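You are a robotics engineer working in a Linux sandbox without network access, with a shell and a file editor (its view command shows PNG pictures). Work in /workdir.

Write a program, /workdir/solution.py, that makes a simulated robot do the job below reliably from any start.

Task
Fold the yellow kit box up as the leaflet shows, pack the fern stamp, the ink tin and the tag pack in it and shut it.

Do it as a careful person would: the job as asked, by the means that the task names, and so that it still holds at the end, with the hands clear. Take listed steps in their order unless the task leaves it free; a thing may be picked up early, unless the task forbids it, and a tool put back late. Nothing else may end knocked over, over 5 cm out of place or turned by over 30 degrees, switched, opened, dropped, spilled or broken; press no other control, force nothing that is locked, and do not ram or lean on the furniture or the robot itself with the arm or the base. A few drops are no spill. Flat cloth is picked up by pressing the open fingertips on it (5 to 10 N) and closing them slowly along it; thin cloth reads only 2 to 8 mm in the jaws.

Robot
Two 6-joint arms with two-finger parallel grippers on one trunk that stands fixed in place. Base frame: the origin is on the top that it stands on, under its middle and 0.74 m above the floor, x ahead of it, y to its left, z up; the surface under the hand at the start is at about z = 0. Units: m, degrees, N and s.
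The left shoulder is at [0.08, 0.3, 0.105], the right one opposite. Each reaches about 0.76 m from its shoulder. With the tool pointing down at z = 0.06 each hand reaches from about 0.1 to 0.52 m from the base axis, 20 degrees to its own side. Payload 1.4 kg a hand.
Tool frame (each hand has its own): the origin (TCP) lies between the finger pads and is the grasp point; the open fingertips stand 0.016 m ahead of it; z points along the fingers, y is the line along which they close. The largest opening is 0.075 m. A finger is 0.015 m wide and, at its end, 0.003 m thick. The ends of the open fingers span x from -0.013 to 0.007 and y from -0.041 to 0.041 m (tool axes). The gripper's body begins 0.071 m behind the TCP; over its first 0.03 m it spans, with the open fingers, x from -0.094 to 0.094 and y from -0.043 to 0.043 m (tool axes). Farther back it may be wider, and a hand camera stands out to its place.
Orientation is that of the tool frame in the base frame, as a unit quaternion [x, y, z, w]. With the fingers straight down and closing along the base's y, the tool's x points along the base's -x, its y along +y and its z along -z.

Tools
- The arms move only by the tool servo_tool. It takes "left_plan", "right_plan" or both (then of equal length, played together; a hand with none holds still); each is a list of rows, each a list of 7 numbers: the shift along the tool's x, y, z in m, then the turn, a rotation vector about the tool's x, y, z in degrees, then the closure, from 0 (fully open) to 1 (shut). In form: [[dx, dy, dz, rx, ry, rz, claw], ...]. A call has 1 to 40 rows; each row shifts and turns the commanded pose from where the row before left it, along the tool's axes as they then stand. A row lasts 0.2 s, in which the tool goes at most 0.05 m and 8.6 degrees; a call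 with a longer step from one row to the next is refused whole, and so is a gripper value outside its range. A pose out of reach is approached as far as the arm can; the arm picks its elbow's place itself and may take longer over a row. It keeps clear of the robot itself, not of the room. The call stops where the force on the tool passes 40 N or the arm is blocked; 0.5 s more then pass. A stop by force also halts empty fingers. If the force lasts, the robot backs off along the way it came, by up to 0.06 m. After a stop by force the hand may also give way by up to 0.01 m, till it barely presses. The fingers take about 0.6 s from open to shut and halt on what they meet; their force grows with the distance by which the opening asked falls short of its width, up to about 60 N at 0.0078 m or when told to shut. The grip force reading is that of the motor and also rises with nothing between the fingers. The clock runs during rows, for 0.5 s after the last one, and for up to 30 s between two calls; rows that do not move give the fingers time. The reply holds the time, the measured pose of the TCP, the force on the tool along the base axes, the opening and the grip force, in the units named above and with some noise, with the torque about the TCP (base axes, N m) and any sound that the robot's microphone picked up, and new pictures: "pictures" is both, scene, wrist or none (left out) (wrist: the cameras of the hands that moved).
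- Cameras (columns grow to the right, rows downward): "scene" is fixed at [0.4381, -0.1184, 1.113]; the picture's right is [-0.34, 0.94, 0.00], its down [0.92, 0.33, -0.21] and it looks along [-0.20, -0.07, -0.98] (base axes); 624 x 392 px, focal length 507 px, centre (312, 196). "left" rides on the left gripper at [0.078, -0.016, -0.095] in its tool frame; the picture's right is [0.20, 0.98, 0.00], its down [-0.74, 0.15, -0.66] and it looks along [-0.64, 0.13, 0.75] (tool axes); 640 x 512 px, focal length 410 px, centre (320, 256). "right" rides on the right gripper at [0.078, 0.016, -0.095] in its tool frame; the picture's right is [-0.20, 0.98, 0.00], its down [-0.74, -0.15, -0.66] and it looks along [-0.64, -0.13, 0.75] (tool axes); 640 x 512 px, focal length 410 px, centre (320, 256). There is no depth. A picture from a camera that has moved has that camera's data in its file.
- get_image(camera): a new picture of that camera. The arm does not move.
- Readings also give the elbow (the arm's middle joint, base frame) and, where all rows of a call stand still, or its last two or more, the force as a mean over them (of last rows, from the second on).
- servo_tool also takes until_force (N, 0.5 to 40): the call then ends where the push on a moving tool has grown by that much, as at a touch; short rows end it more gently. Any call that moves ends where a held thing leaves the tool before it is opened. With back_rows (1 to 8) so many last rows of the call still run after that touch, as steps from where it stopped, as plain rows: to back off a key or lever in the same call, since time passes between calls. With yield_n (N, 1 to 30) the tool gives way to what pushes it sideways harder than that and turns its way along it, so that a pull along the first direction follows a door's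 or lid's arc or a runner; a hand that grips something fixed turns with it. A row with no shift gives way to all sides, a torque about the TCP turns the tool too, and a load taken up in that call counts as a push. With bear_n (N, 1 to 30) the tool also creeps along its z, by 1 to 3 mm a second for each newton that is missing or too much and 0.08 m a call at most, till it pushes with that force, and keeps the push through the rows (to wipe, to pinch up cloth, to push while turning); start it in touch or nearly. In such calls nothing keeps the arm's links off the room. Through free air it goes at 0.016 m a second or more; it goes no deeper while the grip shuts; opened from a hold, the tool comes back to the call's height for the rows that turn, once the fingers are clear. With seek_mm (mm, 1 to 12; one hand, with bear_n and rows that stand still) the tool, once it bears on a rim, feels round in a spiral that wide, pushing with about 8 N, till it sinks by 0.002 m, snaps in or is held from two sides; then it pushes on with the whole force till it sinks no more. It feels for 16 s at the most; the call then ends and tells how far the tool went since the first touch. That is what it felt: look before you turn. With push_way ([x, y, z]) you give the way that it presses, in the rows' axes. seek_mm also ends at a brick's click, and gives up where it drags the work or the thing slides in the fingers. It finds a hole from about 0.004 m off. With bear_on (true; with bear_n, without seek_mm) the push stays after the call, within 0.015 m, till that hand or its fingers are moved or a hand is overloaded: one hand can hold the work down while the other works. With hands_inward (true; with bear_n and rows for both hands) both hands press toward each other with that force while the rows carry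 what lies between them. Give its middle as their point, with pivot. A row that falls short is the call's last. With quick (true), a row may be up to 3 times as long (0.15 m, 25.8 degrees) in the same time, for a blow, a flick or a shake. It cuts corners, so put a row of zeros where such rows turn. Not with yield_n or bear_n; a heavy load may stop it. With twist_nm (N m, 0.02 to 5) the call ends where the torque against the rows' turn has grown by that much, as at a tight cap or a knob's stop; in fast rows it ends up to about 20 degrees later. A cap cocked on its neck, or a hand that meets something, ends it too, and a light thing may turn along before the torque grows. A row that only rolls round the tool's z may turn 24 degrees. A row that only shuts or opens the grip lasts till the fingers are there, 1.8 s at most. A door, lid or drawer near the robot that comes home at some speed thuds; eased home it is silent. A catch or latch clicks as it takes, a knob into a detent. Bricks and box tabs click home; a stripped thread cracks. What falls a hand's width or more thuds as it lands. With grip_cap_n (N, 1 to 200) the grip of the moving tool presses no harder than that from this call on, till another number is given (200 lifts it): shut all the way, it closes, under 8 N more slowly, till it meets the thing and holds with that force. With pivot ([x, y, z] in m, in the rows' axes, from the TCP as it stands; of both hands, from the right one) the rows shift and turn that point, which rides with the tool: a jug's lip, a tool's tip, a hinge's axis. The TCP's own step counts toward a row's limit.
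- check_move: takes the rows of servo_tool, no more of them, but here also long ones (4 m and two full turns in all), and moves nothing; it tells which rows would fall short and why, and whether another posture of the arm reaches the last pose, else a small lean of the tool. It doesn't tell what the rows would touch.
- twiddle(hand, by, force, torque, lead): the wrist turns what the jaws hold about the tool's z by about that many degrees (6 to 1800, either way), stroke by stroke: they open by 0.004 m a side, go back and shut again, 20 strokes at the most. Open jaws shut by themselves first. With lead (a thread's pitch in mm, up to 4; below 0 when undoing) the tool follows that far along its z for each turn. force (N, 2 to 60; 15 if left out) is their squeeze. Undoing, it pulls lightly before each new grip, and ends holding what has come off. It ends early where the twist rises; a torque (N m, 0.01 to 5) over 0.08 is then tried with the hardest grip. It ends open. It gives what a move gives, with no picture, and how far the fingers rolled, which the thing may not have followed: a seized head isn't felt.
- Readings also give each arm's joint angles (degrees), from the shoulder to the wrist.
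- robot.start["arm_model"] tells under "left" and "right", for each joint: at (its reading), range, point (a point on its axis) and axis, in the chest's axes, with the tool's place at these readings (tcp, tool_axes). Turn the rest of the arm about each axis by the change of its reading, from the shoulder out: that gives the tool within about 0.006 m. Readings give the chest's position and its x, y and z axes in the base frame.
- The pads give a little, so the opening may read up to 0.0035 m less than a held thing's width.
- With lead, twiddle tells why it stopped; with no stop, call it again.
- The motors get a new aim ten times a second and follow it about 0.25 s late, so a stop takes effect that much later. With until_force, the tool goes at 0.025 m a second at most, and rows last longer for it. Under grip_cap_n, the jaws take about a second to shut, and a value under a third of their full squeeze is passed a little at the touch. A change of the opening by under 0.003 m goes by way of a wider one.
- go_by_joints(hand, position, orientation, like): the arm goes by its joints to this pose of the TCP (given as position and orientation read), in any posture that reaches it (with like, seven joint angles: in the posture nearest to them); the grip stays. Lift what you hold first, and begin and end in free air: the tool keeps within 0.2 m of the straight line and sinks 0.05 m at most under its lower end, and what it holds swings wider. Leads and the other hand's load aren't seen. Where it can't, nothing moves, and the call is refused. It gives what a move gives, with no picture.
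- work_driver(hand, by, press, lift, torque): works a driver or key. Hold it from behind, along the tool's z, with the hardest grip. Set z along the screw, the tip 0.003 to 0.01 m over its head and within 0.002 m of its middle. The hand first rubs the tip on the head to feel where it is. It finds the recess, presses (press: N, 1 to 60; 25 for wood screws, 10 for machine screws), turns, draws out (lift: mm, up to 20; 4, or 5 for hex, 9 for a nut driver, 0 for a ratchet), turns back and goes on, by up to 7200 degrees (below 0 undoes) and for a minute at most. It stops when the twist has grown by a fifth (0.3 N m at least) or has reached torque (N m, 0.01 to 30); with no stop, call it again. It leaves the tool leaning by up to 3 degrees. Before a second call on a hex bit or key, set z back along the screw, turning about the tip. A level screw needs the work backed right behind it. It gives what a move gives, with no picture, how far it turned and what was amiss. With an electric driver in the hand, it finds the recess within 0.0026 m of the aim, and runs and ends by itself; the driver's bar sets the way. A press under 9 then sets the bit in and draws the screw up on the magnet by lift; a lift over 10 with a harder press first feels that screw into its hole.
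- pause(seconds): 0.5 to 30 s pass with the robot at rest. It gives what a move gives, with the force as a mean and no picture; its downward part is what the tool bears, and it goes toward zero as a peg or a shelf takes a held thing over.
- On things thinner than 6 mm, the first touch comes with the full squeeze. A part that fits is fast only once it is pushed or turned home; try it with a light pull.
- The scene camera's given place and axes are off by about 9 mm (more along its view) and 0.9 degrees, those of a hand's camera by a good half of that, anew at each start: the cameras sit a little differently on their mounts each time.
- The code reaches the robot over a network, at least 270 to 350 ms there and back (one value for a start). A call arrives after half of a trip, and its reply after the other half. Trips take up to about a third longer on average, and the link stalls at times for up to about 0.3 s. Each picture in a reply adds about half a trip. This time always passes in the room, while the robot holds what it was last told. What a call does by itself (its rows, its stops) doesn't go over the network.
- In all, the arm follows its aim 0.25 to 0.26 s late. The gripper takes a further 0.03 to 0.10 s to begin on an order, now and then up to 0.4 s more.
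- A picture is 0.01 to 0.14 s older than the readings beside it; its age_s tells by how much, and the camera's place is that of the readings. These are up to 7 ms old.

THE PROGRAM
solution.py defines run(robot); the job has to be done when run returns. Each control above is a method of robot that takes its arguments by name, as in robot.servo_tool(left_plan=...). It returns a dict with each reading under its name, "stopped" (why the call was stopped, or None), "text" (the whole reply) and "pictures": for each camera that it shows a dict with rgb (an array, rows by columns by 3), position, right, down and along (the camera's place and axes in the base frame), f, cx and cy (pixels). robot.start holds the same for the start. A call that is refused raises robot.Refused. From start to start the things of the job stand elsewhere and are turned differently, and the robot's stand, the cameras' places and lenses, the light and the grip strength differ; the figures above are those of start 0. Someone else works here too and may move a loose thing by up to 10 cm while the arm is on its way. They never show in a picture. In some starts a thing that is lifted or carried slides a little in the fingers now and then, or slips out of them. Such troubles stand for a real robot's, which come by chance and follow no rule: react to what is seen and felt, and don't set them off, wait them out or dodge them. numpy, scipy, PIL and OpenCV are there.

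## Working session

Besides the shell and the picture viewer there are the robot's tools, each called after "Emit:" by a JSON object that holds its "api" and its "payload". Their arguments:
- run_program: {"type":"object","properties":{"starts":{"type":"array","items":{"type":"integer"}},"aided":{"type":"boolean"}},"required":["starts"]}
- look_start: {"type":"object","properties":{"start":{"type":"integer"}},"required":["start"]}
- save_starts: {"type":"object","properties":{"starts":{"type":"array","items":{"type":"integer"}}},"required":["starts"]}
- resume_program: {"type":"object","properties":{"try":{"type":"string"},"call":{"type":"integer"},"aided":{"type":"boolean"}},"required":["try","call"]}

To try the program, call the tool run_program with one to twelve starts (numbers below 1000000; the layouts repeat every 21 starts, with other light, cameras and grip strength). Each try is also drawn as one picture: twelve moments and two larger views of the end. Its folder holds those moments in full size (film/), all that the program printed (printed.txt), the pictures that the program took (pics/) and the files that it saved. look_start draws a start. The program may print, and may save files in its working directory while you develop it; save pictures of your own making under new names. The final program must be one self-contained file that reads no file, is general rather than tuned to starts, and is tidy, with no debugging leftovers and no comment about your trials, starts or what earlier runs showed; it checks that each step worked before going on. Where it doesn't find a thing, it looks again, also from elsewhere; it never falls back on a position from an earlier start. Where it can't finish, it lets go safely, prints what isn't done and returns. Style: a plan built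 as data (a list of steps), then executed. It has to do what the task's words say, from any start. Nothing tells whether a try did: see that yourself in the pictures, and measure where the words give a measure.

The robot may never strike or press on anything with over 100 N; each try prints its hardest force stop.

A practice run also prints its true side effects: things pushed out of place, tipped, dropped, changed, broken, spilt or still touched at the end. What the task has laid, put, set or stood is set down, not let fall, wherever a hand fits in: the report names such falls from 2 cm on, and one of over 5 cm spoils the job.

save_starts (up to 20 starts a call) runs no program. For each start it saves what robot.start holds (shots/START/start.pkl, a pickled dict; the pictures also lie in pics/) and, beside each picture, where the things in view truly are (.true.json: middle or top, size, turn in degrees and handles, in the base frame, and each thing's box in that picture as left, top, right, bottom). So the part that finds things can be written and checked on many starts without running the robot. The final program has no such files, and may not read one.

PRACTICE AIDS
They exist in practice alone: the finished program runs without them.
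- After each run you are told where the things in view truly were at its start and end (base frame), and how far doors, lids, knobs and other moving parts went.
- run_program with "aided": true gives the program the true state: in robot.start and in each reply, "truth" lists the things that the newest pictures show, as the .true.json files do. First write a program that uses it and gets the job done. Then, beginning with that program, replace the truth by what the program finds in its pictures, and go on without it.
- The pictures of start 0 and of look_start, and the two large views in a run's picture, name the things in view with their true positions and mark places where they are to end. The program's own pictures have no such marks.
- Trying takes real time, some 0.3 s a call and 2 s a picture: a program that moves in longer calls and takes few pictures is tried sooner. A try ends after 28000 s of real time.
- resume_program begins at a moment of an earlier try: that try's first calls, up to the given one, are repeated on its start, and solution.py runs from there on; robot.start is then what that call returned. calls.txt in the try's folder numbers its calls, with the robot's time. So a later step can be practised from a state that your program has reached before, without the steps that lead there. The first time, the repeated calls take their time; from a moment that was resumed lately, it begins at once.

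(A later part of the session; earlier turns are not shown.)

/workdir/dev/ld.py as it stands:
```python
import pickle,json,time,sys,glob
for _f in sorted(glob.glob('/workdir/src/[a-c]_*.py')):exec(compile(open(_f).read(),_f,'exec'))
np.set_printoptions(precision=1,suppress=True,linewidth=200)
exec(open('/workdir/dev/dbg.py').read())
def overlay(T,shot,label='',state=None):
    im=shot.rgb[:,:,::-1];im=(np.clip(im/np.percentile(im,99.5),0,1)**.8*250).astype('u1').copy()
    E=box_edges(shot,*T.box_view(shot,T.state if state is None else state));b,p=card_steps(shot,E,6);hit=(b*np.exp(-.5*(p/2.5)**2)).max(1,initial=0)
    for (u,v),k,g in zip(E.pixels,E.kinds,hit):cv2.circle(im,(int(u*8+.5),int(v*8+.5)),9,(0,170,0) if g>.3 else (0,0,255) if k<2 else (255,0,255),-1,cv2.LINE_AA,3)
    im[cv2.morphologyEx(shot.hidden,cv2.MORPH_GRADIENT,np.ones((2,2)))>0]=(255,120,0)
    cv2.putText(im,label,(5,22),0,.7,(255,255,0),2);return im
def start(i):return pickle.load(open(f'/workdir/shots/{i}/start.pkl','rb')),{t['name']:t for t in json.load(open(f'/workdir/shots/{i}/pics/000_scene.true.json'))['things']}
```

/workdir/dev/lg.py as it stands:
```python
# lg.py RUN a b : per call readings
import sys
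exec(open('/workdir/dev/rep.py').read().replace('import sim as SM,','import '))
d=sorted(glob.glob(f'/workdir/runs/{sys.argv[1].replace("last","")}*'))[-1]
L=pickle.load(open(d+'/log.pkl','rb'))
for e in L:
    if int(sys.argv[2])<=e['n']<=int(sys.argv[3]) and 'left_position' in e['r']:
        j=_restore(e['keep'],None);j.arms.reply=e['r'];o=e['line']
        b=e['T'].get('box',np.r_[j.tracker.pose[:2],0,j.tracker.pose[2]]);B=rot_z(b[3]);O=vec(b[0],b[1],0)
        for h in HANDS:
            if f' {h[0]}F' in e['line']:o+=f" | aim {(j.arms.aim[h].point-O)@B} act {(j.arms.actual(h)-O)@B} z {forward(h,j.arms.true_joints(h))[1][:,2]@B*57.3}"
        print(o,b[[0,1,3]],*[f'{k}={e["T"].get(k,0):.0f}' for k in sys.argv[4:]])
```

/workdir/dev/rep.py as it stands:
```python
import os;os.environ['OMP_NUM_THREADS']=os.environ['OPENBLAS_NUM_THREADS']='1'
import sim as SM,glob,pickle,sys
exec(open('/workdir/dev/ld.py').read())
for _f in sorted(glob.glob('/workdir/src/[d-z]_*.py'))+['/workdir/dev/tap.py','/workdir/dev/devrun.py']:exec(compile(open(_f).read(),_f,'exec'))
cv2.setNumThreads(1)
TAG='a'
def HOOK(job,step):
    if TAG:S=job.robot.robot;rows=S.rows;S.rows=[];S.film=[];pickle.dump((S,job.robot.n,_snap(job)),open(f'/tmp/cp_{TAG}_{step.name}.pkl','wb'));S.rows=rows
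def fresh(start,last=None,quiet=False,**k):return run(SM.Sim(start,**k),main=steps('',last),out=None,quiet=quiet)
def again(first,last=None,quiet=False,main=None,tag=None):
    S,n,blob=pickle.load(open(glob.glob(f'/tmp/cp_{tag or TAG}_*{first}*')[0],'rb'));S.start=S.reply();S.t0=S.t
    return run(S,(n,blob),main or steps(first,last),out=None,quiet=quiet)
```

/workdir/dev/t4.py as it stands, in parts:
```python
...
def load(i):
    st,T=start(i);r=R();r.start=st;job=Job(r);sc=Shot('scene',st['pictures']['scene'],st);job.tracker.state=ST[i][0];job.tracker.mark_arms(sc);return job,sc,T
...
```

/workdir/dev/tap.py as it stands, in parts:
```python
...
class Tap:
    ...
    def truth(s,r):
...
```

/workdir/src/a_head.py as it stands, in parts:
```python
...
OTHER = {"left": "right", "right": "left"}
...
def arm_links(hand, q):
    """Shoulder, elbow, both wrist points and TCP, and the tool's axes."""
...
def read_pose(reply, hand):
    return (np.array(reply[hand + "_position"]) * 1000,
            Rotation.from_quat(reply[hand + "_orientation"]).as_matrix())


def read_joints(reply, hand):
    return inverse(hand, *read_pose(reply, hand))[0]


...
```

Emit:
{"api": "run_program", "payload": {"starts": [6,7,9], "aided": true}}

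```text
start 6: the program ran to its end; ended at 282 s after 169 calls; force stops 0; side effects: none; picture: runs/027_start6/film.png
truly, at the start (base frame, m): yellow kit box middle [0.281, -0.19, 0.002], turned 10.0 degrees; fern stamp middle [0.337, -0.471, 0.015], turned 87.0 degrees; yellow kit box inside top [0.28, -0.188, 0.003], turned 10.0 degrees; ink tin middle [0.249, -0.465, 0.015], turned 87.0 degrees; tag pack middle [0.161, -0.46, 0.015], turned 87.0 degrees; folded teal t-shirt middle [0.075, -0.675, 0.031], turned 91.0 degrees; orange t-shirt middle [0.325, -0.644, 0.032], its own corners (two of the hem, then the upper outer ends) [[0.293, -0.622, 0.001], [0.293, -0.642, 0.003], [0.341, -0.734, 0.001], [0.261, -0.582, 0.006]], the middle of its top edge [0.436, -0.61, 0.004], 21% lying open; folded teal t-shirt middle [0.065, -0.679, 0.01], turned 89.0 degrees; yellow t-shirt middle [0.3, 0.184, 0.032], its own corners (two of the hem, then the upper outer ends) [[0.332, 0.162, 0.001], [0.332, 0.182, 0.003], [0.284, 0.274, 0.001], [0.364, 0.122, 0.006]], the middle of its top edge [0.189, 0.15, 0.004], 21% lying open; goods board middle [0.249, -0.465, 0.003], turned 87.0 degrees; baren knob middle [0.205, -0.83, 0.017], turned -90.0 degrees; yellow kit box lid flap middle [0.23, 0.093, 0.003], turned to 0.0 degrees (shut 90.0, open 0.0); yellow kit box right lid wing middle [0.344, 0.024, 0.002], turned to -0.0 degrees (shut 90.0, open 0.0); baren cover middle [0.175, -0.935, 0.011], turned 90.0 degrees; yellow kit box inner wall middle [0.308, -0.342, 0.002], turned to 0.0 degrees (shut 90.0, open 0.0); yellow kit box left front ear middle [0.19, -0.31, 0.002], turned to -0.0 degrees (shut 90.0, open 0.0)
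truly, at the end (base frame, m): yellow kit box middle [0.337, -0.145, 0.002], turned -68.0 degrees; fern stamp middle [0.337, -0.471, 0.015], turned 87.0 degrees; yellow kit box inside top [0.339, -0.145, 0.003], turned -68.0 degrees; ink tin middle [0.249, -0.465, 0.015], turned 87.0 degrees; tag pack middle [0.161, -0.46, 0.015], turned 87.0 degrees; yellow kit box right front ear middle [0.283, -0.286, 0.002], turned to -0.0 degrees (shut 90.0, open 0.0); goods board middle [0.249, -0.465, 0.003], turned 87.0 degrees; yellow kit box right side middle [0.378, -0.248, 0.002], turned to -0.0 degrees (shut 90.0, open 0.0); yellow kit box left side middle [0.297, -0.043, 0.002], turned to -0.0 degrees (shut 90.0, open 0.0); yellow t-shirt middle [0.348, 0.175, 0.026], its own corners (two of the hem, then the upper outer ends) [[0.348, 0.168, 0.001], [0.342, 0.187, 0.003], [0.273, 0.266, 0.001], [0.481, 0.142, 0.006]], the middle of its top edge [0.331, 0.111, 0.002], 29% lying open; yellow kit box left front ear middle [0.201, -0.08, 0.002], turned to 0.1 degrees (shut 90.0, open 0.0); yellow kit box wall top middle [0.218, -0.193, 0.002], turned to -0.0 degrees (shut 90.0, open 0.0); yellow kit box front wall middle [0.244, -0.183, 0.002], turned to 0.0 degrees (shut 90.0, open 0.0); yellow kit box inner wall middle [0.193, -0.203, 0.002], turned to 0.0 degrees (shut 90.0, open 0.0); yellow kit box left back ear middle [0.39, -0.006, 0.002], turned to -0.0 degrees (shut 90.0, open 0.0); yellow kit box right back ear middle [0.471, -0.211, 0.002], turned to 0.1 degrees (shut 90.0, open 0.0)
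truly, parts that move: yellow kit box lid flap turns from 90 (shut) to 0 (open) degrees: 0 at the start, 0 to 0.7 on the way, 0.7 at the end; yellow kit box right lid wing turns from 90 (shut) to 0 (open) degrees: -0 at the start, -0 to -0 on the way, -0 at the end; yellow kit box inner wall turns from 90 (shut) to 0 (open) degrees: 0 at the start, 0 to 0 on the way, 0 at the end; yellow kit box left front ear turns from 90 (shut) to 0 (open) degrees: -0 at the start, -0 to 0.1 on the way, 0.1 at the end; yellow kit box back wall turns from 90 (shut) to 0 (open) degrees: 0.1 at the start, 0 to 0.2 on the way, 0 at the end; yellow kit box right back ear turns from 90 (shut) to 0 (open) degrees: 0 at the start, 0 to 0.2 on the way, 0.1 at the end; yellow kit box right side turns from 90 (shut) to 0 (open) degrees: -0 at the start, -0.1 to 0.2 on the way, -0 at the end; yellow kit box left back ear turns from 90 (shut) to 0 (open) degrees: 0 at the start, 0 to 0 on the way, -0 at the end

start 7: the program ran to its end; ended at 234 s after 145 calls; force stops 2, the hardest at 52 N; side effects: none; picture: runs/027_start7/film.png
truly, at the start (base frame, m): yellow kit box middle [0.264, -0.109, 0.002], turned 32.0 degrees; fern stamp middle [0.378, -0.389, 0.015], turned 90.0 degrees; yellow kit box inside top [0.263, -0.108, 0.003], turned 32.0 degrees; ink tin middle [0.29, -0.39, 0.015], turned 90.0 degrees; tag pack middle [0.202, -0.39, 0.015], turned 90.0 degrees; yellow kit box inner wall middle [0.346, -0.241, 0.002], turned to 0.0 degrees (shut 90.0, open 0.0); yellow t-shirt middle [0.3, 0.234, 0.032], its own corners (two of the hem, then the upper outer ends) [[0.332, 0.212, 0.001], [0.332, 0.232, 0.003], [0.284, 0.324, 0.001], [0.364, 0.172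, 0.006]], the middle of its top edge [0.189, 0.2, 0.004], 21% lying open; yellow kit box wall top middle [0.332, -0.218, 0.002], turned to -0.0 degrees (shut 90.0, open 0.0); yellow kit box front wall middle [0.317, -0.195, 0.002], turned to -0.0 degrees (shut 90.0, open 0.0); goods board middle [0.29, -0.39, 0.003], turned 90.0 degrees; yellow kit box right front ear middle [0.412, -0.138, 0.002], turned to -0.0 degrees (shut 90.0, open 0.0); yellow kit box left front ear middle [0.224, -0.255, 0.002], turned to -0.0 degrees (shut 90.0, open 0.0); yellow kit box right lid wing middle [0.243, 0.113, 0.002], turned to 0.0 degrees (shut 90.0, open 0.0); yellow kit box right side middle [0.357, -0.051, 0.002], turned to 0.0 degrees (shut 90.0, open 0.0); yellow kit box left side middle [0.17, -0.168, 0.002], turned to 0.0 degrees (shut 90.0, open 0.0); yellow kit box right back ear middle [0.304, 0.034, 0.002], turned to 0.0 degrees (shut 90.0, open 0.0)
truly, at the end (base frame, m): yellow kit box middle [0.256, -0.054, 0.002], turned -47.0 degrees; fern stamp middle [0.378, -0.392, 0.015], turned 90.0 degrees; yellow kit box inside top [0.257, -0.053, 0.003], turned -47.0 degrees; ink tin middle [0.29, -0.392, 0.015], turned 90.0 degrees; tag pack middle [0.202, -0.391, 0.015], turned 89.0 degrees; yellow kit box right front ear middle [0.257, -0.204, 0.002], turned to 0.3 degrees (shut 90.0, open 0.0); yellow kit box right side middle [0.331, -0.134, 0.002], turned to -0.0 degrees (shut 90.0, open 0.0); yellow kit box left back ear middle [0.253, 0.095, 0.002], turned to 0.7 degrees (shut 90.0, open 0.0); yellow t-shirt middle [0.3, 0.234, 0.033], its own corners (two of the hem, then the upper outer ends) [[0.332, 0.212, 0.001], [0.332, 0.232, 0.003], [0.284, 0.324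, 0.001], [0.36, 0.178, 0.009]], the middle of its top edge [0.188, 0.2, 0.004], 21% lying open; yellow kit box left side middle [0.18, 0.027, 0.002], turned to 0.0 degrees (shut 90.0, open 0.0); yellow kit box front wall middle [0.182, -0.123, 0.002], turned to 0.1 degrees (shut 90.0, open 0.0); yellow kit box wall top middle [0.162, -0.141, 0.002], turned to 0.2 degrees (shut 90.0, open 0.0); yellow kit box left lid wing middle [0.332, 0.156, 0.002], turned to -0.5 degrees (shut 90.0, open 0.0); yellow kit box inner wall middle [0.143, -0.16, 0.002], turned to 0.2 degrees (shut 90.0, open 0.0); yellow kit box right back ear middle [0.404, -0.066, 0.002], turned to 0.2 degrees (shut 90.0, open 0.0); goods board middle [0.29, -0.392, 0.003], turned 89.0 degrees
truly, parts that move: yellow kit box inner wall turns from 90 (shut) to 0 (open) degrees: 0 at the start, 0 to 0.2 on the way, 0.2 at the end; yellow kit box wall top turns from 90 (shut) to 0 (open) degrees: -0 at the start, -0.1 to 0.5 on the way, 0.2 at the end; yellow kit box front wall turns from 90 (shut) to 0 (open) degrees: -0 at the start, -0.2 to 0.3 on the way, 0.1 at the end; yellow kit box right front ear turns from 90 (shut) to 0 (open) degrees: -0 at the start, -0 to 0.3 on the way, 0.3 at the end; yellow kit box left front ear turns from 90 (shut) to 0 (open) degrees: -0 at the start, -0.3 to 0.2 on the way, 0.1 at the end; yellow kit box right lid wing turns from 90 (shut) to 0 (open) degrees: 0 at the start, -0.5 to 0.3 on the way, 0.1 at the end; yellow kit box right side turns from 90 (shut) to 0 (open) degrees: 0 at the start, -0.2 to 0.2 on the way, -0 at the end; yellow kit box left side turns from 90 (shut) to 0 (open) degrees: 0 at the start, 0 to 12.3 on the way, 0 at the end

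start 9: the program ran to its end; ended at 274 s after 158 calls; force stops 0; side effects: goods board was pushed out of place; tee yellow was pushed out of place; picture: runs/027_start9/film.png
truly, at the start (base frame, m): yellow kit box middle [0.251, -0.153, 0.002], turned 10.0 degrees; fern stamp middle [0.301, -0.481, 0.015], turned 72.0 degrees; yellow kit box inside top [0.251, -0.151, 0.003], turned 10.0 degrees; ink tin middle [0.217, -0.455, 0.015], turned 72.0 degrees; tag pack middle [0.133, -0.428, 0.015], turned 72.0 degrees; folded teal t-shirt middle [0.075, -0.675, 0.031], turned 91.0 degrees; orange t-shirt middle [0.325, -0.644, 0.032], its own corners (two of the hem, then the upper outer ends) [[0.293, -0.622, 0.001], [0.293, -0.642, 0.003], [0.341, -0.734, 0.001], [0.261, -0.582, 0.006]], the middle of its top edge [0.436, -0.61, 0.004], 21% lying open; yellow t-shirt middle [0.3, 0.184, 0.032], its own corners (two of the hem, then the upper outer ends) [[0.332, 0.162, 0.001], [0.332, 0.182, 0.003], [0.284, 0.274, 0.001], [0.365, 0.122, 0.006]], the middle of its top edge [0.188, 0.151, 0.007], 21% lying open; folded teal t-shirt middle [0.065, -0.679, 0.01], turned 89.0 degrees; goods board middle [0.217, -0.455, 0.003], turned 72.0 degrees; baren knob middle [0.205, -0.83, 0.017], turned -90.0 degrees; yellow kit box right lid wing middle [0.315, 0.061, 0.003], turned to 0.0 degrees (shut 90.0, open 0.0); yellow kit box lid flap middle [0.2, 0.13, 0.004], turned to -0.0 degrees (shut 90.0, open 0.0); yellow kit box lid middle [0.216, 0.04, 0.003], turned to 0.6 degrees (shut 90.0, open 0.0); yellow kit box inner wall middle [0.278, -0.306, 0.002], turned to 0.0 degrees (shut 90.0, open 0.0); yellow kit box right back ear middle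 [0.342, -0.035, 0.002], turned to 0.0 degrees (shut 90.0, open 0.0)
truly, at the end (base frame, m): yellow kit box middle [0.439, -0.189, 0.002], turned 0.0 degrees; fern stamp middle [0.303, -0.607, 0.015], turned 51.0 degrees; yellow kit box inside top [0.439, -0.187, 0.003], turned 0.0 degrees; ink tin middle [0.229, -0.546, 0.015], turned 55.0 degrees; tag pack middle [0.156, -0.502, 0.015], turned 56.0 degrees; goods board middle [0.231, -0.569, 0.003], turned 53.0 degrees; yellow kit box inner wall middle [0.439, -0.344, 0.002], turned to -0.3 degrees (shut 90.0, open 0.0); yellow kit box left front ear middle [0.328, -0.292, 0.002], turned to 0.0 degrees (shut 90.0, open 0.0); yellow kit box left lid wing middle [0.338, 0.01, 0.002], turned to -0.5 degrees (shut 90.0, open 0.0); orange t-shirt middle [0.326, -0.687, 0.032], its own corners (two of the hem, then the upper outer ends) [[0.285, -0.675, 0.002], [0.287, -0.691, 0.005], [0.362, -0.76, 0.001], [0.25, -0.647, 0.01]], the middle of its top edge [0.417, -0.607, 0.006], 20% lying open; yellow kit box wall top middle [0.439, -0.317, 0.002], turned to -0.1 degrees (shut 90.0, open 0.0); yellow kit box left back ear middle [0.328, -0.089, 0.002], turned to 0.1 degrees (shut 90.0, open 0.0); yellow kit box front wall middle [0.439, -0.29, 0.002], turned to 0.2 degrees (shut 90.0, open 0.0); yellow kit box left side middle [0.328, -0.189, 0.002], turned to -0.2 degrees (shut 90.0, open 0.0); box leaflet middle [-0.172, 0.015, 0.133], turned 94.0 degrees; yellow kit box lid middle [0.439, 0.007, 0.002], turned to -0.0 degrees (shut 90.0, open 0.0)
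truly, parts that move: yellow kit box right lid wing turns from 90 (shut) to 0 (open) degrees: 0 at the start, 0 to 0 on the way, 0 at the end; yellow kit box lid flap turns from 90 (shut) to 0 (open) degrees: -0 at the start, -0 to 1.3 on the way, 1.3 at the end; yellow kit box lid turns from 90 (shut) to 0 (open) degrees: 0.6 at the start, 0 to 1.5 on the way, -0 at the end; yellow kit box inner wall turns from 90 (shut) to 0 (open) degrees: 0 at the start, -0.4 to 0 on the way, -0.3 at the end; yellow kit box right back ear turns from 90 (shut) to 0 (open) degrees: 0 at the start, 0 to 0.2 on the way, 0.2 at the end; yellow kit box left front ear turns from 90 (shut) to 0 (open) degrees: 0.4 at the start, -0 to 0.4 on the way, 0 at the end; yellow kit box back wall turns from 90 (shut) to 0 (open) degrees: 0.2 at the start, -0 to 0.2 on the way, 0.1 at the end; yellow kit box left side turns from 90 (shut) to 0 (open) degrees: 0.1 at the start, -0.2 to 0.2 on the way, -0.2 at the end
```

```bash
cd /workdir; for d in $(ls -d runs/* | tail -3); do echo $d; grep -v '^#.*slide' $d/out.txt; python3 dev/lg.py ${d:5:3} 20 200 | grep slide | grep ' 2.8\]' | sed 's/ z \[[^]]*\]//g; s/ w0//g; s/  */ /g' | head -16; done
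```

```text
runs/027_start6
== @0 find the flat box
   @3 see1 0.96 26.3,-10.7,0.6
   @10 see3 0.93 4.7,5.1,0.9
== @21 turn it to face the robot
#38 stand_back t72 lF0,0,0 w0 rF2,1,1 w0  t-shirt=348,174,26,0,0  
   @42 see3 0.07 -50.0,79.0,-50.0
   @61 see3 0.05 -87.0,42.0,-35.0
   @68 see2 0.90 -1.1,3.6,0.3
   @79 see3 0.09 -69.0,27.0,-24.0
   @79 see3 0.92 -0.8,3.2,1.0
   @86 see2 0.91 -0.6,3.8,1.1
   @97 see3 0.10 -64.0,25.0,-24.0
   @97 see3 0.92 -1.7,3.5,0.3
   @104 see2 0.91 -2.1,3.4,0.3
   @115 see3 0.11 -60.0,27.0,-23.0
   @115 see3 0.92 -1.2,3.8,1.1
   @122 see2 0.91 -0.5,4.5,1.2
   @133 see3 0.12 -61.0,30.0,-21.0
   @140 see2 0.91 -1.2,3.5,1.0
   @151 see3 0.11 -59.0,31.0,-22.0
   @151 see3 0.91 -0.9,3.6,0.4
   @158 see2 0.92 -0.1,5.0,0.5
   @169 see3 0.11 -57.0,30.0,-22.0
NOT DONE turn it to face the robot
== @169 end t=280.4
#26 slide t48 lF1,-1,10 rF0,1,11 | aim [-73.2 97.4 2.8] act [-75.3 99.3 3.7] | aim [ -6.8 -168.5 2.8] act [ -8.7 -168.7 3.4] [ 251. -153. 10.]
#27 slide t51 lF-5,3,6 rF-3,2,7 | aim [-59.3 83.2 2.8] act [-61. 90.1 3.2] | aim [ -5.2 -185.5 2.8] act [ -8.6 -180.8 3.3] [ 293. -189. 11.]
#28 slide t55 lF-4,1,4 rF5,1,7 | aim [-26.1 85.3 2.8] act [-32.2 87.6 1.9] | aim [ -14.9 -187.2 2.8] act [ -13.5 -186.1 3.2] [ 342. -208. 2.]
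#29 slide t58 lF-1,-3,4 rF4,-1,7 | aim [-13.7 93.8 2.8] act [-18.8 94.9 1.6] | aim [ -59.5 -177.2 2.8] act [ -53.3 -176.2 3.8] [ 344. -190. -7.]
#30 slide t59 lF-2,-2,7 rF3,-2,3 | aim [ 6.8 115.5 2.8] act [-17.3 95.3 1.2] | aim [-130.3 -125.3 2.8] act [ -57.3 -174.8 3.8] [ 344. -189. -7.]
#31 slide t60 lF-4,-2,7 rF3,-2,7 | aim [ 36.9 136.7 2.8] act [-16.9 96.1 1.1] | aim [-198.3 -44.5 2.8] act [ -57.6 -174.7 3.6] [ 344. -189. -7.]
#45 slide t80 lF0,1,5 rF2,0,13 | aim [-115.2 98.3 2.8] act [-155.1 76.6 1.2] | aim [ -8.4 -172.2 2.8] act [ 100.7 -302.9 1.5] [ 326. -200. -6.]
#46 slide t83 lF-2,0,3 rF-8,4,9 | aim [-114.4 97.6 2.8] act [-144.1 80.4 0.7] | aim [ -59.9 -188.1 2.8] act [ -11.3 -305.7 0.4] [ 393. -206. 3.]
#47 slide t87 lF0,-4,3 rF6,-3,7 | aim [-78.5 156.8 2.8] act [-120.7 142.5 -0.4] | aim [-164.1 -121.7 2.8] act [ -59.4 -295.4 2.3] [ 412. -204. 6.]
#48 slide t89 lF0,-3,2 rF4,-4,7 | aim [-82.3 156.9 2.8] act [-119.4 151.9 -1.4] | aim [-238.9 -100. 2.8] act [-107.6 -272. 1.6] [ 436. -174. 0.]
#49 slide t92 lF-1,0,0 rF5,-5,7 | aim [-77.5 148.6 2.8] act [-112.4 139.9 -2.1] | aim [-318.4 -38.7 2.8] act [-183.3 -199.6 1.6] [ 467. -159. 0.]
#50 slide t93 lF-2,1,0 rF5,-6,9 | aim [-58.7 150.6 2.8] act [-111.3 141.8 -2.1] | aim [-343.5 21.2 2.8] act [-190.8 -197.3 1.5] [ 471. -158. 1.]
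#64 slide t114 lF-1,1,6 rF0,4,12 | aim [-100.5 207. 2.8] act [-163.6 193.7 -1.5] | aim [-119.9 -112.6 2.8] act [ -5.8 -307.7 0.2] [ 472. -157. 1.]
#65 slide t118 lF5,3,8 rF7,4,5 | aim [-186.1 149.3 2.8] act [-232.6 143.5 1.1] | aim [-215.2 -169.6 2.8] act [ -72.3 -375.7 2.3] [ 472. -157. 1.]
#66 slide t121 lF-6,-3,8 rF4,-4,6 | aim [-111. 177.9 2.8] act [-198.4 160.1 -1.2] | aim [-272. -102.7 2.8] act [-125.8 -341.2 1.8] [ 472. -157. 1.]
#67 slide t124 lF-7,-1,6 rF2,-4,7 | aim [-43.7 204.7 2.8] act [-138.1 192.6 -2.2] | aim [-299.6 -18. 2.8] act [-148.9 -250.6 1.1] [ 472. -157. 1.]
runs/027_start7
== @0 find the flat box
   @3 see1 0.94 7.8,-12.9,-0.3
   @10 see3 0.95 -9.3,-0.0,0.5
   @19 see3 0.88 -11.4,1.4,0.1
== @21 turn it to face the robot
   @25 see2 0.86 -12.3,0.0,-0.2
#31 stand_back t57 lF0,0,0 w0 rF1,0,0 w0  box=270,-120,2,31,0  
   @35 see3 0.06 4.5,-22.5,-39.6
   @35 see3 0.91 -12.6,1.5,0.3
turn it to face the robot: a move was stopped: stopped in row 2 (right hand): the force on the tool passed its limit at 41 N (the readings are from after the stop); the commanded pose is now the measured one
#38 let_go t67 lF0,0,1 w16 rF1,-1,4 w16  box=269,-118,2,31,0  
   @45 see3 0.92 -10.6,3.2,0.3
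   @52 see2 0.85 -11.9,2.5,0.2
#58 stand_back t95 lF0,1,-1 w0 rF0,0,0 w0  box=271,-123,2,29,0  
   @62 see3 0.07 6.5,-19.5,-38.1
   @62 see3 0.94 -12.3,2.2,0.2
turn it to face the robot: a move was stopped: stopped in row 3 (right hand): the force on the tool passed its limit at 52 N (the readings are from after the stop); the commanded pose is now the measured one
   @72 see3 0.93 -10.5,2.9,-0.2
   @79 see2 0.89 -12.3,2.1,-0.4
   @89 see3 0.07 -55.5,-25.5,-38.2
   @89 see3 0.94 -11.8,3.2,0.1
   @96 see2 0.89 -12.9,3.4,0.1
   @106 see3 0.06 -13.5,-16.5,-35.6
   @106 see3 0.93 -11.2,2.9,0.3
   @113 see2 0.88 -12.7,2.6,0.4
   @123 see3 0.20 -16.0,-13.0,-23.2
   @123 see3 0.92 -11.1,3.8,0.4
   @130 see2 0.94 -11.8,2.8,0.7
#141 stand_back t231 lF0,0,0 w0 rF1,0,1 w0  board=290,-392,3,89,0  
   @145 see3 0.04 24.0,-26.0,-43.0
   @145 see3 0.85 -11.0,2.9,0.4
NOT DONE turn it to face the robot
== @145 end t=232.3
#26 slide t48 lF1,-1,10 rF0,1,11 | aim [-73.2 97.4 2.8] act [-75.3 99.3 3.7] | aim [ -6.8 -168.5 2.8] act [ -8.7 -168.7 3.4] [ 251. -153. 10.]
#27 slide t51 lF-5,3,6 rF-3,2,7 | aim [-59.3 83.2 2.8] act [-61. 90.1 3.2] | aim [ -5.2 -185.5 2.8] act [ -8.6 -180.8 3.3] [ 293. -189. 11.]
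#28 slide t55 lF-4,1,4 rF5,1,7 | aim [-26.1 85.3 2.8] act [-32.2 87.6 1.9] | aim [ -14.9 -187.2 2.8] act [ -13.5 -186.1 3.2] [ 342. -208. 2.]
#29 slide t58 lF-1,-3,4 rF4,-1,7 | aim [-13.7 93.8 2.8] act [-18.8 94.9 1.6] | aim [ -59.5 -177.2 2.8] act [ -53.3 -176.2 3.8] [ 344. -190. -7.]
#30 slide t59 lF-2,-2,7 rF3,-2,3 | aim [ 6.8 115.5 2.8] act [-17.3 95.3 1.2] | aim [-130.3 -125.3 2.8] act [ -57.3 -174.8 3.8] [ 344. -189. -7.]
#31 slide t60 lF-4,-2,7 rF3,-2,7 | aim [ 36.9 136.7 2.8] act [-16.9 96.1 1.1] | aim [-198.3 -44.5 2.8] act [ -57.6 -174.7 3.6] [ 344. -189. -7.]
#45 slide t80 lF0,1,5 rF2,0,13 | aim [-115.2 98.3 2.8] act [-155.1 76.6 1.2] | aim [ -8.4 -172.2 2.8] act [ 100.7 -302.9 1.5] [ 326. -200. -6.]
#46 slide t83 lF-2,0,3 rF-8,4,9 | aim [-114.4 97.6 2.8] act [-144.1 80.4 0.7] | aim [ -59.9 -188.1 2.8] act [ -11.3 -305.7 0.4] [ 393. -206. 3.]
#47 slide t87 lF0,-4,3 rF6,-3,7 | aim [-78.5 156.8 2.8] act [-120.7 142.5 -0.4] | aim [-164.1 -121.7 2.8] act [ -59.4 -295.4 2.3] [ 412. -204. 6.]
#48 slide t89 lF0,-3,2 rF4,-4,7 | aim [-82.3 156.9 2.8] act [-119.4 151.9 -1.4] | aim [-238.9 -100. 2.8] act [-107.6 -272. 1.6] [ 436. -174. 0.]
#49 slide t92 lF-1,0,0 rF5,-5,7 | aim [-77.5 148.6 2.8] act [-112.4 139.9 -2.1] | aim [-318.4 -38.7 2.8] act [-183.3 -199.6 1.6] [ 467. -159. 0.]
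#50 slide t93 lF-2,1,0 rF5,-6,9 | aim [-58.7 150.6 2.8] act [-111.3 141.8 -2.1] | aim [-343.5 21.2 2.8] act [-190.8 -197.3 1.5] [ 471. -158. 1.]
#64 slide t114 lF-1,1,6 rF0,4,12 | aim [-100.5 207. 2.8] act [-163.6 193.7 -1.5] | aim [-119.9 -112.6 2.8] act [ -5.8 -307.7 0.2] [ 472. -157. 1.]
#65 slide t118 lF5,3,8 rF7,4,5 | aim [-186.1 149.3 2.8] act [-232.6 143.5 1.1] | aim [-215.2 -169.6 2.8] act [ -72.3 -375.7 2.3] [ 472. -157. 1.]
#66 slide t121 lF-6,-3,8 rF4,-4,6 | aim [-111. 177.9 2.8] act [-198.4 160.1 -1.2] | aim [-272. -102.7 2.8] act [-125.8 -341.2 1.8] [ 472. -157. 1.]
#67 slide t124 lF-7,-1,6 rF2,-4,7 | aim [-43.7 204.7 2.8] act [-138.1 192.6 -2.2] | aim [-299.6 -18. 2.8] act [-148.9 -250.6 1.1] [ 472. -157. 1.]
runs/027_start9
== @0 find the flat box
   @3 see1 0.88 13.0,-21.4,0.8
   @10 see3 0.95 9.6,-1.2,0.5
   @19 see3 0.93 -3.9,-4.3,-0.8
== @21 turn it to face the robot
   @25 see2 0.95 -6.7,-6.2,-1.2
   @37 see3 0.04 -14.0,32.0,-64.2
   @37 see3 0.86 -5.3,-6.7,-1.3
   @44 see2 0.91 -6.5,-7.3,-1.3
   @56 see3 0.09 -166.0,19.0,-84.1
   @56 see3 0.84 -4.3,-10.3,-1.3
   @63 see2 0.89 -5.8,-11.2,-1.2
   @73 see3 0.03 -130.0,-35.0,-42.7
   @73 see3 0.82 -4.7,-8.5,-1.2
   @80 see2 0.88 -5.3,-10.1,-1.1
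turn it to face the robot: a move was stopped: stopped in row 12 (right hand): the arm was blocked (hand on something outside); the commanded pose is now the measured one
   @91 see3 0.82 -4.0,-8.4,-1.2
   @97 see2 0.86 -5.4,-11.3,-1.2
   @107 see3 0.07 -97.0,-3.0,-41.6
   @107 see3 0.87 -5.2,-8.1,-1.3
   @114 see2 0.90 -6.0,-8.7,-1.4
#122 inspect t0  stamp=302,-585,15,54,0  
   @124 see3 0.04 -97.0,-13.5,-42.3
   @124 see3 0.87 -4.7,-7.7,-1.4
   @131 see2 0.91 -6.1,-9.6,-1.5
   @141 see3 0.03 -103.0,-4.5,-42.3
   @141 see3 0.87 -4.6,-7.4,-1.4
   @148 see2 0.92 -6.5,-9.1,-1.4
   @158 see3 0.06 -98.5,1.5,-42.3
   @158 see3 0.87 -4.5,-7.2,-1.4
NOT DONE turn it to face the robot
== @158 end t=272.0
#26 slide t48 lF1,-1,10 rF0,1,11 | aim [-73.2 97.4 2.8] act [-75.3 99.3 3.7] | aim [ -6.8 -168.5 2.8] act [ -8.7 -168.7 3.4] [ 251. -153. 10.]
#27 slide t51 lF-5,3,6 rF-3,2,7 | aim [-59.3 83.2 2.8] act [-61. 90.1 3.2] | aim [ -5.2 -185.5 2.8] act [ -8.6 -180.8 3.3] [ 293. -189. 11.]
#28 slide t55 lF-4,1,4 rF5,1,7 | aim [-26.1 85.3 2.8] act [-32.2 87.6 1.9] | aim [ -14.9 -187.2 2.8] act [ -13.5 -186.1 3.2] [ 342. -208. 2.]
#29 slide t58 lF-1,-3,4 rF4,-1,7 | aim [-13.7 93.8 2.8] act [-18.8 94.9 1.6] | aim [ -59.5 -177.2 2.8] act [ -53.3 -176.2 3.8] [ 344. -190. -7.]
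#30 slide t59 lF-2,-2,7 rF3,-2,3 | aim [ 6.8 115.5 2.8] act [-17.3 95.3 1.2] | aim [-130.3 -125.3 2.8] act [ -57.3 -174.8 3.8] [ 344. -189. -7.]
#31 slide t60 lF-4,-2,7 rF3,-2,7 | aim [ 36.9 136.7 2.8] act [-16.9 96.1 1.1] | aim [-198.3 -44.5 2.8] act [ -57.6 -174.7 3.6] [ 344. -189. -7.]
#45 slide t80 lF0,1,5 rF2,0,13 | aim [-115.2 98.3 2.8] act [-155.1 76.6 1.2] | aim [ -8.4 -172.2 2.8] act [ 100.7 -302.9 1.5] [ 326. -200. -6.]
#46 slide t83 lF-2,0,3 rF-8,4,9 | aim [-114.4 97.6 2.8] act [-144.1 80.4 0.7] | aim [ -59.9 -188.1 2.8] act [ -11.3 -305.7 0.4] [ 393. -206. 3.]
#47 slide t87 lF0,-4,3 rF6,-3,7 | aim [-78.5 156.8 2.8] act [-120.7 142.5 -0.4] | aim [-164.1 -121.7 2.8] act [ -59.4 -295.4 2.3] [ 412. -204. 6.]
#48 slide t89 lF0,-3,2 rF4,-4,7 | aim [-82.3 156.9 2.8] act [-119.4 151.9 -1.4] | aim [-238.9 -100. 2.8] act [-107.6 -272. 1.6] [ 436. -174. 0.]
#49 slide t92 lF-1,0,0 rF5,-5,7 | aim [-77.5 148.6 2.8] act [-112.4 139.9 -2.1] | aim [-318.4 -38.7 2.8] act [-183.3 -199.6 1.6] [ 467. -159. 0.]
#50 slide t93 lF-2,1,0 rF5,-6,9 | aim [-58.7 150.6 2.8] act [-111.3 141.8 -2.1] | aim [-343.5 21.2 2.8] act [-190.8 -197.3 1.5] [ 471. -158. 1.]
#64 slide t114 lF-1,1,6 rF0,4,12 | aim [-100.5 207. 2.8] act [-163.6 193.7 -1.5] | aim [-119.9 -112.6 2.8] act [ -5.8 -307.7 0.2] [ 472. -157. 1.]
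#65 slide t118 lF5,3,8 rF7,4,5 | aim [-186.1 149.3 2.8] act [-232.6 143.5 1.1] | aim [-215.2 -169.6 2.8] act [ -72.3 -375.7 2.3] [ 472. -157. 1.]
#66 slide t121 lF-6,-3,8 rF4,-4,6 | aim [-111. 177.9 2.8] act [-198.4 160.1 -1.2] | aim [-272. -102.7 2.8] act [-125.8 -341.2 1.8] [ 472. -157. 1.]
#67 slide t124 lF-7,-1,6 rF2,-4,7 | aim [-43.7 204.7 2.8] act [-138.1 192.6 -2.2] | aim [-299.6 -18. 2.8] act [-148.9 -250.6 1.1] [ 472. -157. 1.]
```

```bash
cd /workdir && cat > dev/tx.py <<'EOF'
import sys,pickle,glob,re,collections
for d in sorted(glob.glob(f'/workdir/runs/{sys.argv[1]}*')):
    C=collections.defaultdict(list)
    for e in pickle.load(open(d+'/log.pkl','rb')):
        for l in e['r']['text'].split('\n'):
            if not re.match(r'(t|left_.*|right_.*|chest.*|truth.*):',l) and 'picture' not in l and 'pics/' not in l:C[re.sub(r'[-\d.]+','#',l)].append((e['n'],l))
    print(d)
    for k,v in C.items():print('  ',[n for n,_ in v][:12],v[0][1][:330])
EOF
python3 dev/tx.py 027 | head -40
```

```text
/workdir/runs/027_start6
   [1, 2, 4, 5, 7, 9, 11, 12, 22, 23, 24, 25] left joints allow a turn about the tool's z of: [120.0, -120.0]
   [1, 2, 13, 14, 16, 18, 20, 21, 22, 23, 29, 30] right joints allow a turn about the tool's z of: [190.0, -50.0]
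   [3, 6, 8, 10, 15, 17, 19, 27, 28, 40, 41, 42] taken
   [34, 35, 36, 55] right hand out of reach, approached as far as the arm can: row 8 (row 8: the arm would meet the robot's body; short by 0.005 m and 0.0 degrees)
/workdir/runs/027_start7
   [1, 2, 4, 5, 7, 9, 11, 12, 22, 23, 26, 27] left joints allow a turn about the tool's z of: [120.0, -120.0]
   [1, 2, 13, 14, 16, 18, 20, 21, 22, 23, 26, 27] right joints allow a turn about the tool's z of: [120.0, -120.0]
   [3, 6, 8, 10, 15, 17, 19, 24, 25, 33, 34, 35] taken
   [28, 29, 55, 56, 81, 82, 99] right hand out of reach, approached as far as the arm can: row 2 (row 2: the arm would meet the robot's body; short by 0.007 m and 0.0 degrees)
   [30, 36, 37, 57] left hand out of reach, approached as far as the arm can: row 9 (row 9: the arm would meet the robot's body; short by 0.018 m and 0.0 degrees)
   [37, 38, 39, 40, 41, 42, 46, 47, 48, 49, 50, 53] stops so far: 1, the hardest at 41 N
   [37, 64] stopped in row 2 (right hand): the force on the tool passed its limit at 41 N (the readings are from after the stop); the commanded pose is now the measured one
/workdir/runs/027_start9
   [1, 2, 4, 5, 7, 9, 11, 12, 22, 23, 26, 27] left joints allow a turn about the tool's z of: [120.0, -120.0]
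   [1, 2, 13, 14, 16, 18, 20, 21, 22, 23, 26, 27] right joints allow a turn about the tool's z of: [190.0, -50.0]
   [3, 6, 8, 10, 15, 17, 19, 24, 25, 35, 36, 37] taken
   [30, 31, 49, 50, 100, 101, 118, 135] right hand out of reach, approached as far as the arm can: row 1 (row 1: the arm would meet the robot's body; short by 0.005 m and 0.0 degrees)
   [68] right hand out of reach, approached as far as the arm can: row 17 (row 17: joint 4 at its end (1 is at the shoulder); short by 0.012 m and 0.0 degrees)
   [83, 84, 85, 86, 87, 88, 92, 93, 94, 95, 98, 99] stops so far: 1
   [83] stopped in row 12 (right hand): the arm was blocked (hand on something outside); the commanded pose is now the measured one
```

```bash
cd /workdir/dev && sed -i "s/(t|left_.\*|right_.\*|/(t|left_.*|right_.*|.*joints allow.*|stops so far|/; s/and 'picture' not in l/and l!='taken' and 'picture' not in l/" tx.py && cat > t5.py <<'EOF'
exec(open('rep.py').read())
for d in sorted(glob.glob('/workdir/runs/027*')):
    L=pickle.load(open(d+'/log.pkl','rb'));last=0
    for e in L:
        t=[l for l in e['r']['text'].split('\n') if 'robot\'s body' in l]
        if t:
            if e['n']>last+1:
                h=t[0].split()[0];P,R=read_pose(e['r'],h);pts,_=arm_links(h,read_joints(e['r'],h))
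                print(d[-6:],e['n'],h,'tcp',P,'x',R[:,0]*10,'z',R[:,2]*10,'fin',P+R@(-94,0,-75),'knuckle',pts[3],'other',read_pose(e['r'],OTHER[h])[0],t[0][-30:])
            last=e['n']
print([e['r']['text'] for e in L if e['n']==30][0][:1500])
EOF
python3 t5.py | cut -c1-250
```

```text
start6 34 right tcp [ 271.9 -305.2   19.4] x [-9.8 -0.  -2. ] z [ 2.   0.2 -9.8] fin [ 349.5 -306.5  111.3] knuckle [ 282.6 -308.8  191.1] other [371.6 -16.   22.3] rt by 0.005 m and 0.0 degrees)
start6 55 right tcp [ 288.1 -308.    16.4] x [-9.6 -0.3 -2.8] z [ 2.8 -0.1 -9.6] fin [ 357.  -304.8  114.9] knuckle [ 283.2 -305.7  188.3] other [393.7 -13.9  21.8] rt by 0.009 m and 1.0 degrees)
start7 28 right tcp [ 259.3 -230.6   22. ] x [-9.  -3.9 -2.2] z [ 1.9  1.  -9.8] fin [ 329.  -201.5  115.5] knuckle [ 266.7 -230.   193.9] other [248.6 116.8  20.8] rt by 0.007 m and 0.0 degrees)
start7 36 left tcp [ 83.6 168.3  23.4] x [-7.4  6.3 -2.1] z [ 1.2 -1.7 -9.8] fin [144.3 121.7 116.2] knuckle [ 95.7 169.2 195. ] other [ 257.  -272.9   15.6] rt by 0.006 m and 0.0 degrees)
start7 55 right tcp [ 259.2 -233.4   22.4] x [-8.9 -4.  -2.4] z [ 2.2  0.9 -9.7] fin [ 326.1 -202.4  117.4] knuckle [ 261.8 -230.4  194.4] other [257.2 109.2  21.8] rt by 0.008 m and 0.0 degrees)
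start7 81 right tcp [ 259.6 -234.3   22.5] x [-8.8 -4.  -2.5] z [ 2.3  0.9 -9.7] fin [ 325.4 -203.2  118.2] knuckle [ 260.5 -231.6  194.5] other [268.9 100.5  23.8] rt by 0.006 m and 1.0 degrees)
start7 99 right tcp [ 297.8 -239.4   22.5] x [-8.6 -3.8 -3.5] z [ 3.4  0.7 -9.4] fin [ 352.7 -209.3  125.2] knuckle [ 278.3 -234.8  193.3] other [302.3  22.2  19.1] rt by 0.003 m and 0.0 degrees)
start9 30 right tcp [ 273.2 -350.9   20.7] x [-9.6  1.3 -2.4] z [ 2.4 -0.2 -9.7] fin [ 345.5 -361.5  116.2] knuckle [ 275.4 -353.   192.7] other [344.4 -80.3  22. ] rt by 0.005 m and 0.0 degrees)
start9 49 right tcp [ 290.8 -353.6   18.7] x [-9.5  0.  -3.2] z [ 3.2 -0.4 -9.5] fin [ 355.7 -350.3  119.9] knuckle [ 279.  -346.2  190.2] other [358.8  -6.6  18.3] rt by 0.005 m and 0.0 degrees)
start9 100 right tcp [ 246.5 -317.5   17.1] x [-9.8 -1.5 -1.4] z [ 1.4  0.3 -9.9] fin [ 328.1 -306.2  104.8] knuckle [ 266.4 -316.5  188. ] other [308.3  11.9  18.4] rt by 0.008 m and 0.0 degrees)
start9 118 right tcp [ 242.8 -374.    17.9] x [-9.8 -1.1 -1.7] z [ 1.8 -0.2 -9.8] fin [ 321.6 -362.   108. ] knuckle [ 256.5 -365.2  189.1] other [266.    6.1  16.7] rt by 0.009 m and 0.0 degrees)
start9 135 right tcp [ 242.  -381.3   18.1] x [-9.8 -1.3 -1.8] z [ 1.9 -0.5 -9.8] fin [ 319.4 -365.8  108.8] knuckle [ 253.2 -367.4  189.2] other [263.   17.4  17. ] rt by 0.008 m and 0.0 degrees)
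t: 58.7
left_position: [0.3444, -0.0803, 0.022]
left_orientation: [0.478, 0.875, -0.045, 0.058]
left_contact_force: [-2.0, -1.9, 6.6]
left_wrist_torque: [-0.08, 0.02, 0.02]
left_width: 0.0
left_grip_force: 44.4
left_joint angles: [52.9, 53.3, 0.0, 49.6, 68.8, 88.0, -4.2]
left_elbow: [0.2, 0.1151, 0.2629]
right_position: [0.2732, -0.3509, 0.0207]
right_orientation: [0.066, 0.99, -0.003, 0.122]
right_contact_force: [2.8, -2.1, 3.4]
right_wrist_torque: [0.04, 0.12, 0.03]
right_width: 0.0
right_grip_force: 41.6
right_joint angles: [-13.8, -10.4, 0.0, 137.5, 38.9, 88.0, -5.9]
right_elbow: [0.0329, -0.2929, 0.3651]
right hand out of reach, approached as far as the arm can: row 1 (row 1: the arm would meet the robot's body; short by 0.005 m and 0.0 degrees)
left joints allow a turn about the tool's z of: [110.0, -120.0]
right joints allow a turn about the tool's z of: [130.0, -120.0]
chest position: [-0.0, 0.0, 0.1049]
chest axes: [[1.0, 0.0, 0.0001], [0.0, 1.0, -0.0001], [-0.0001, 0.0001, 1.0]]
```

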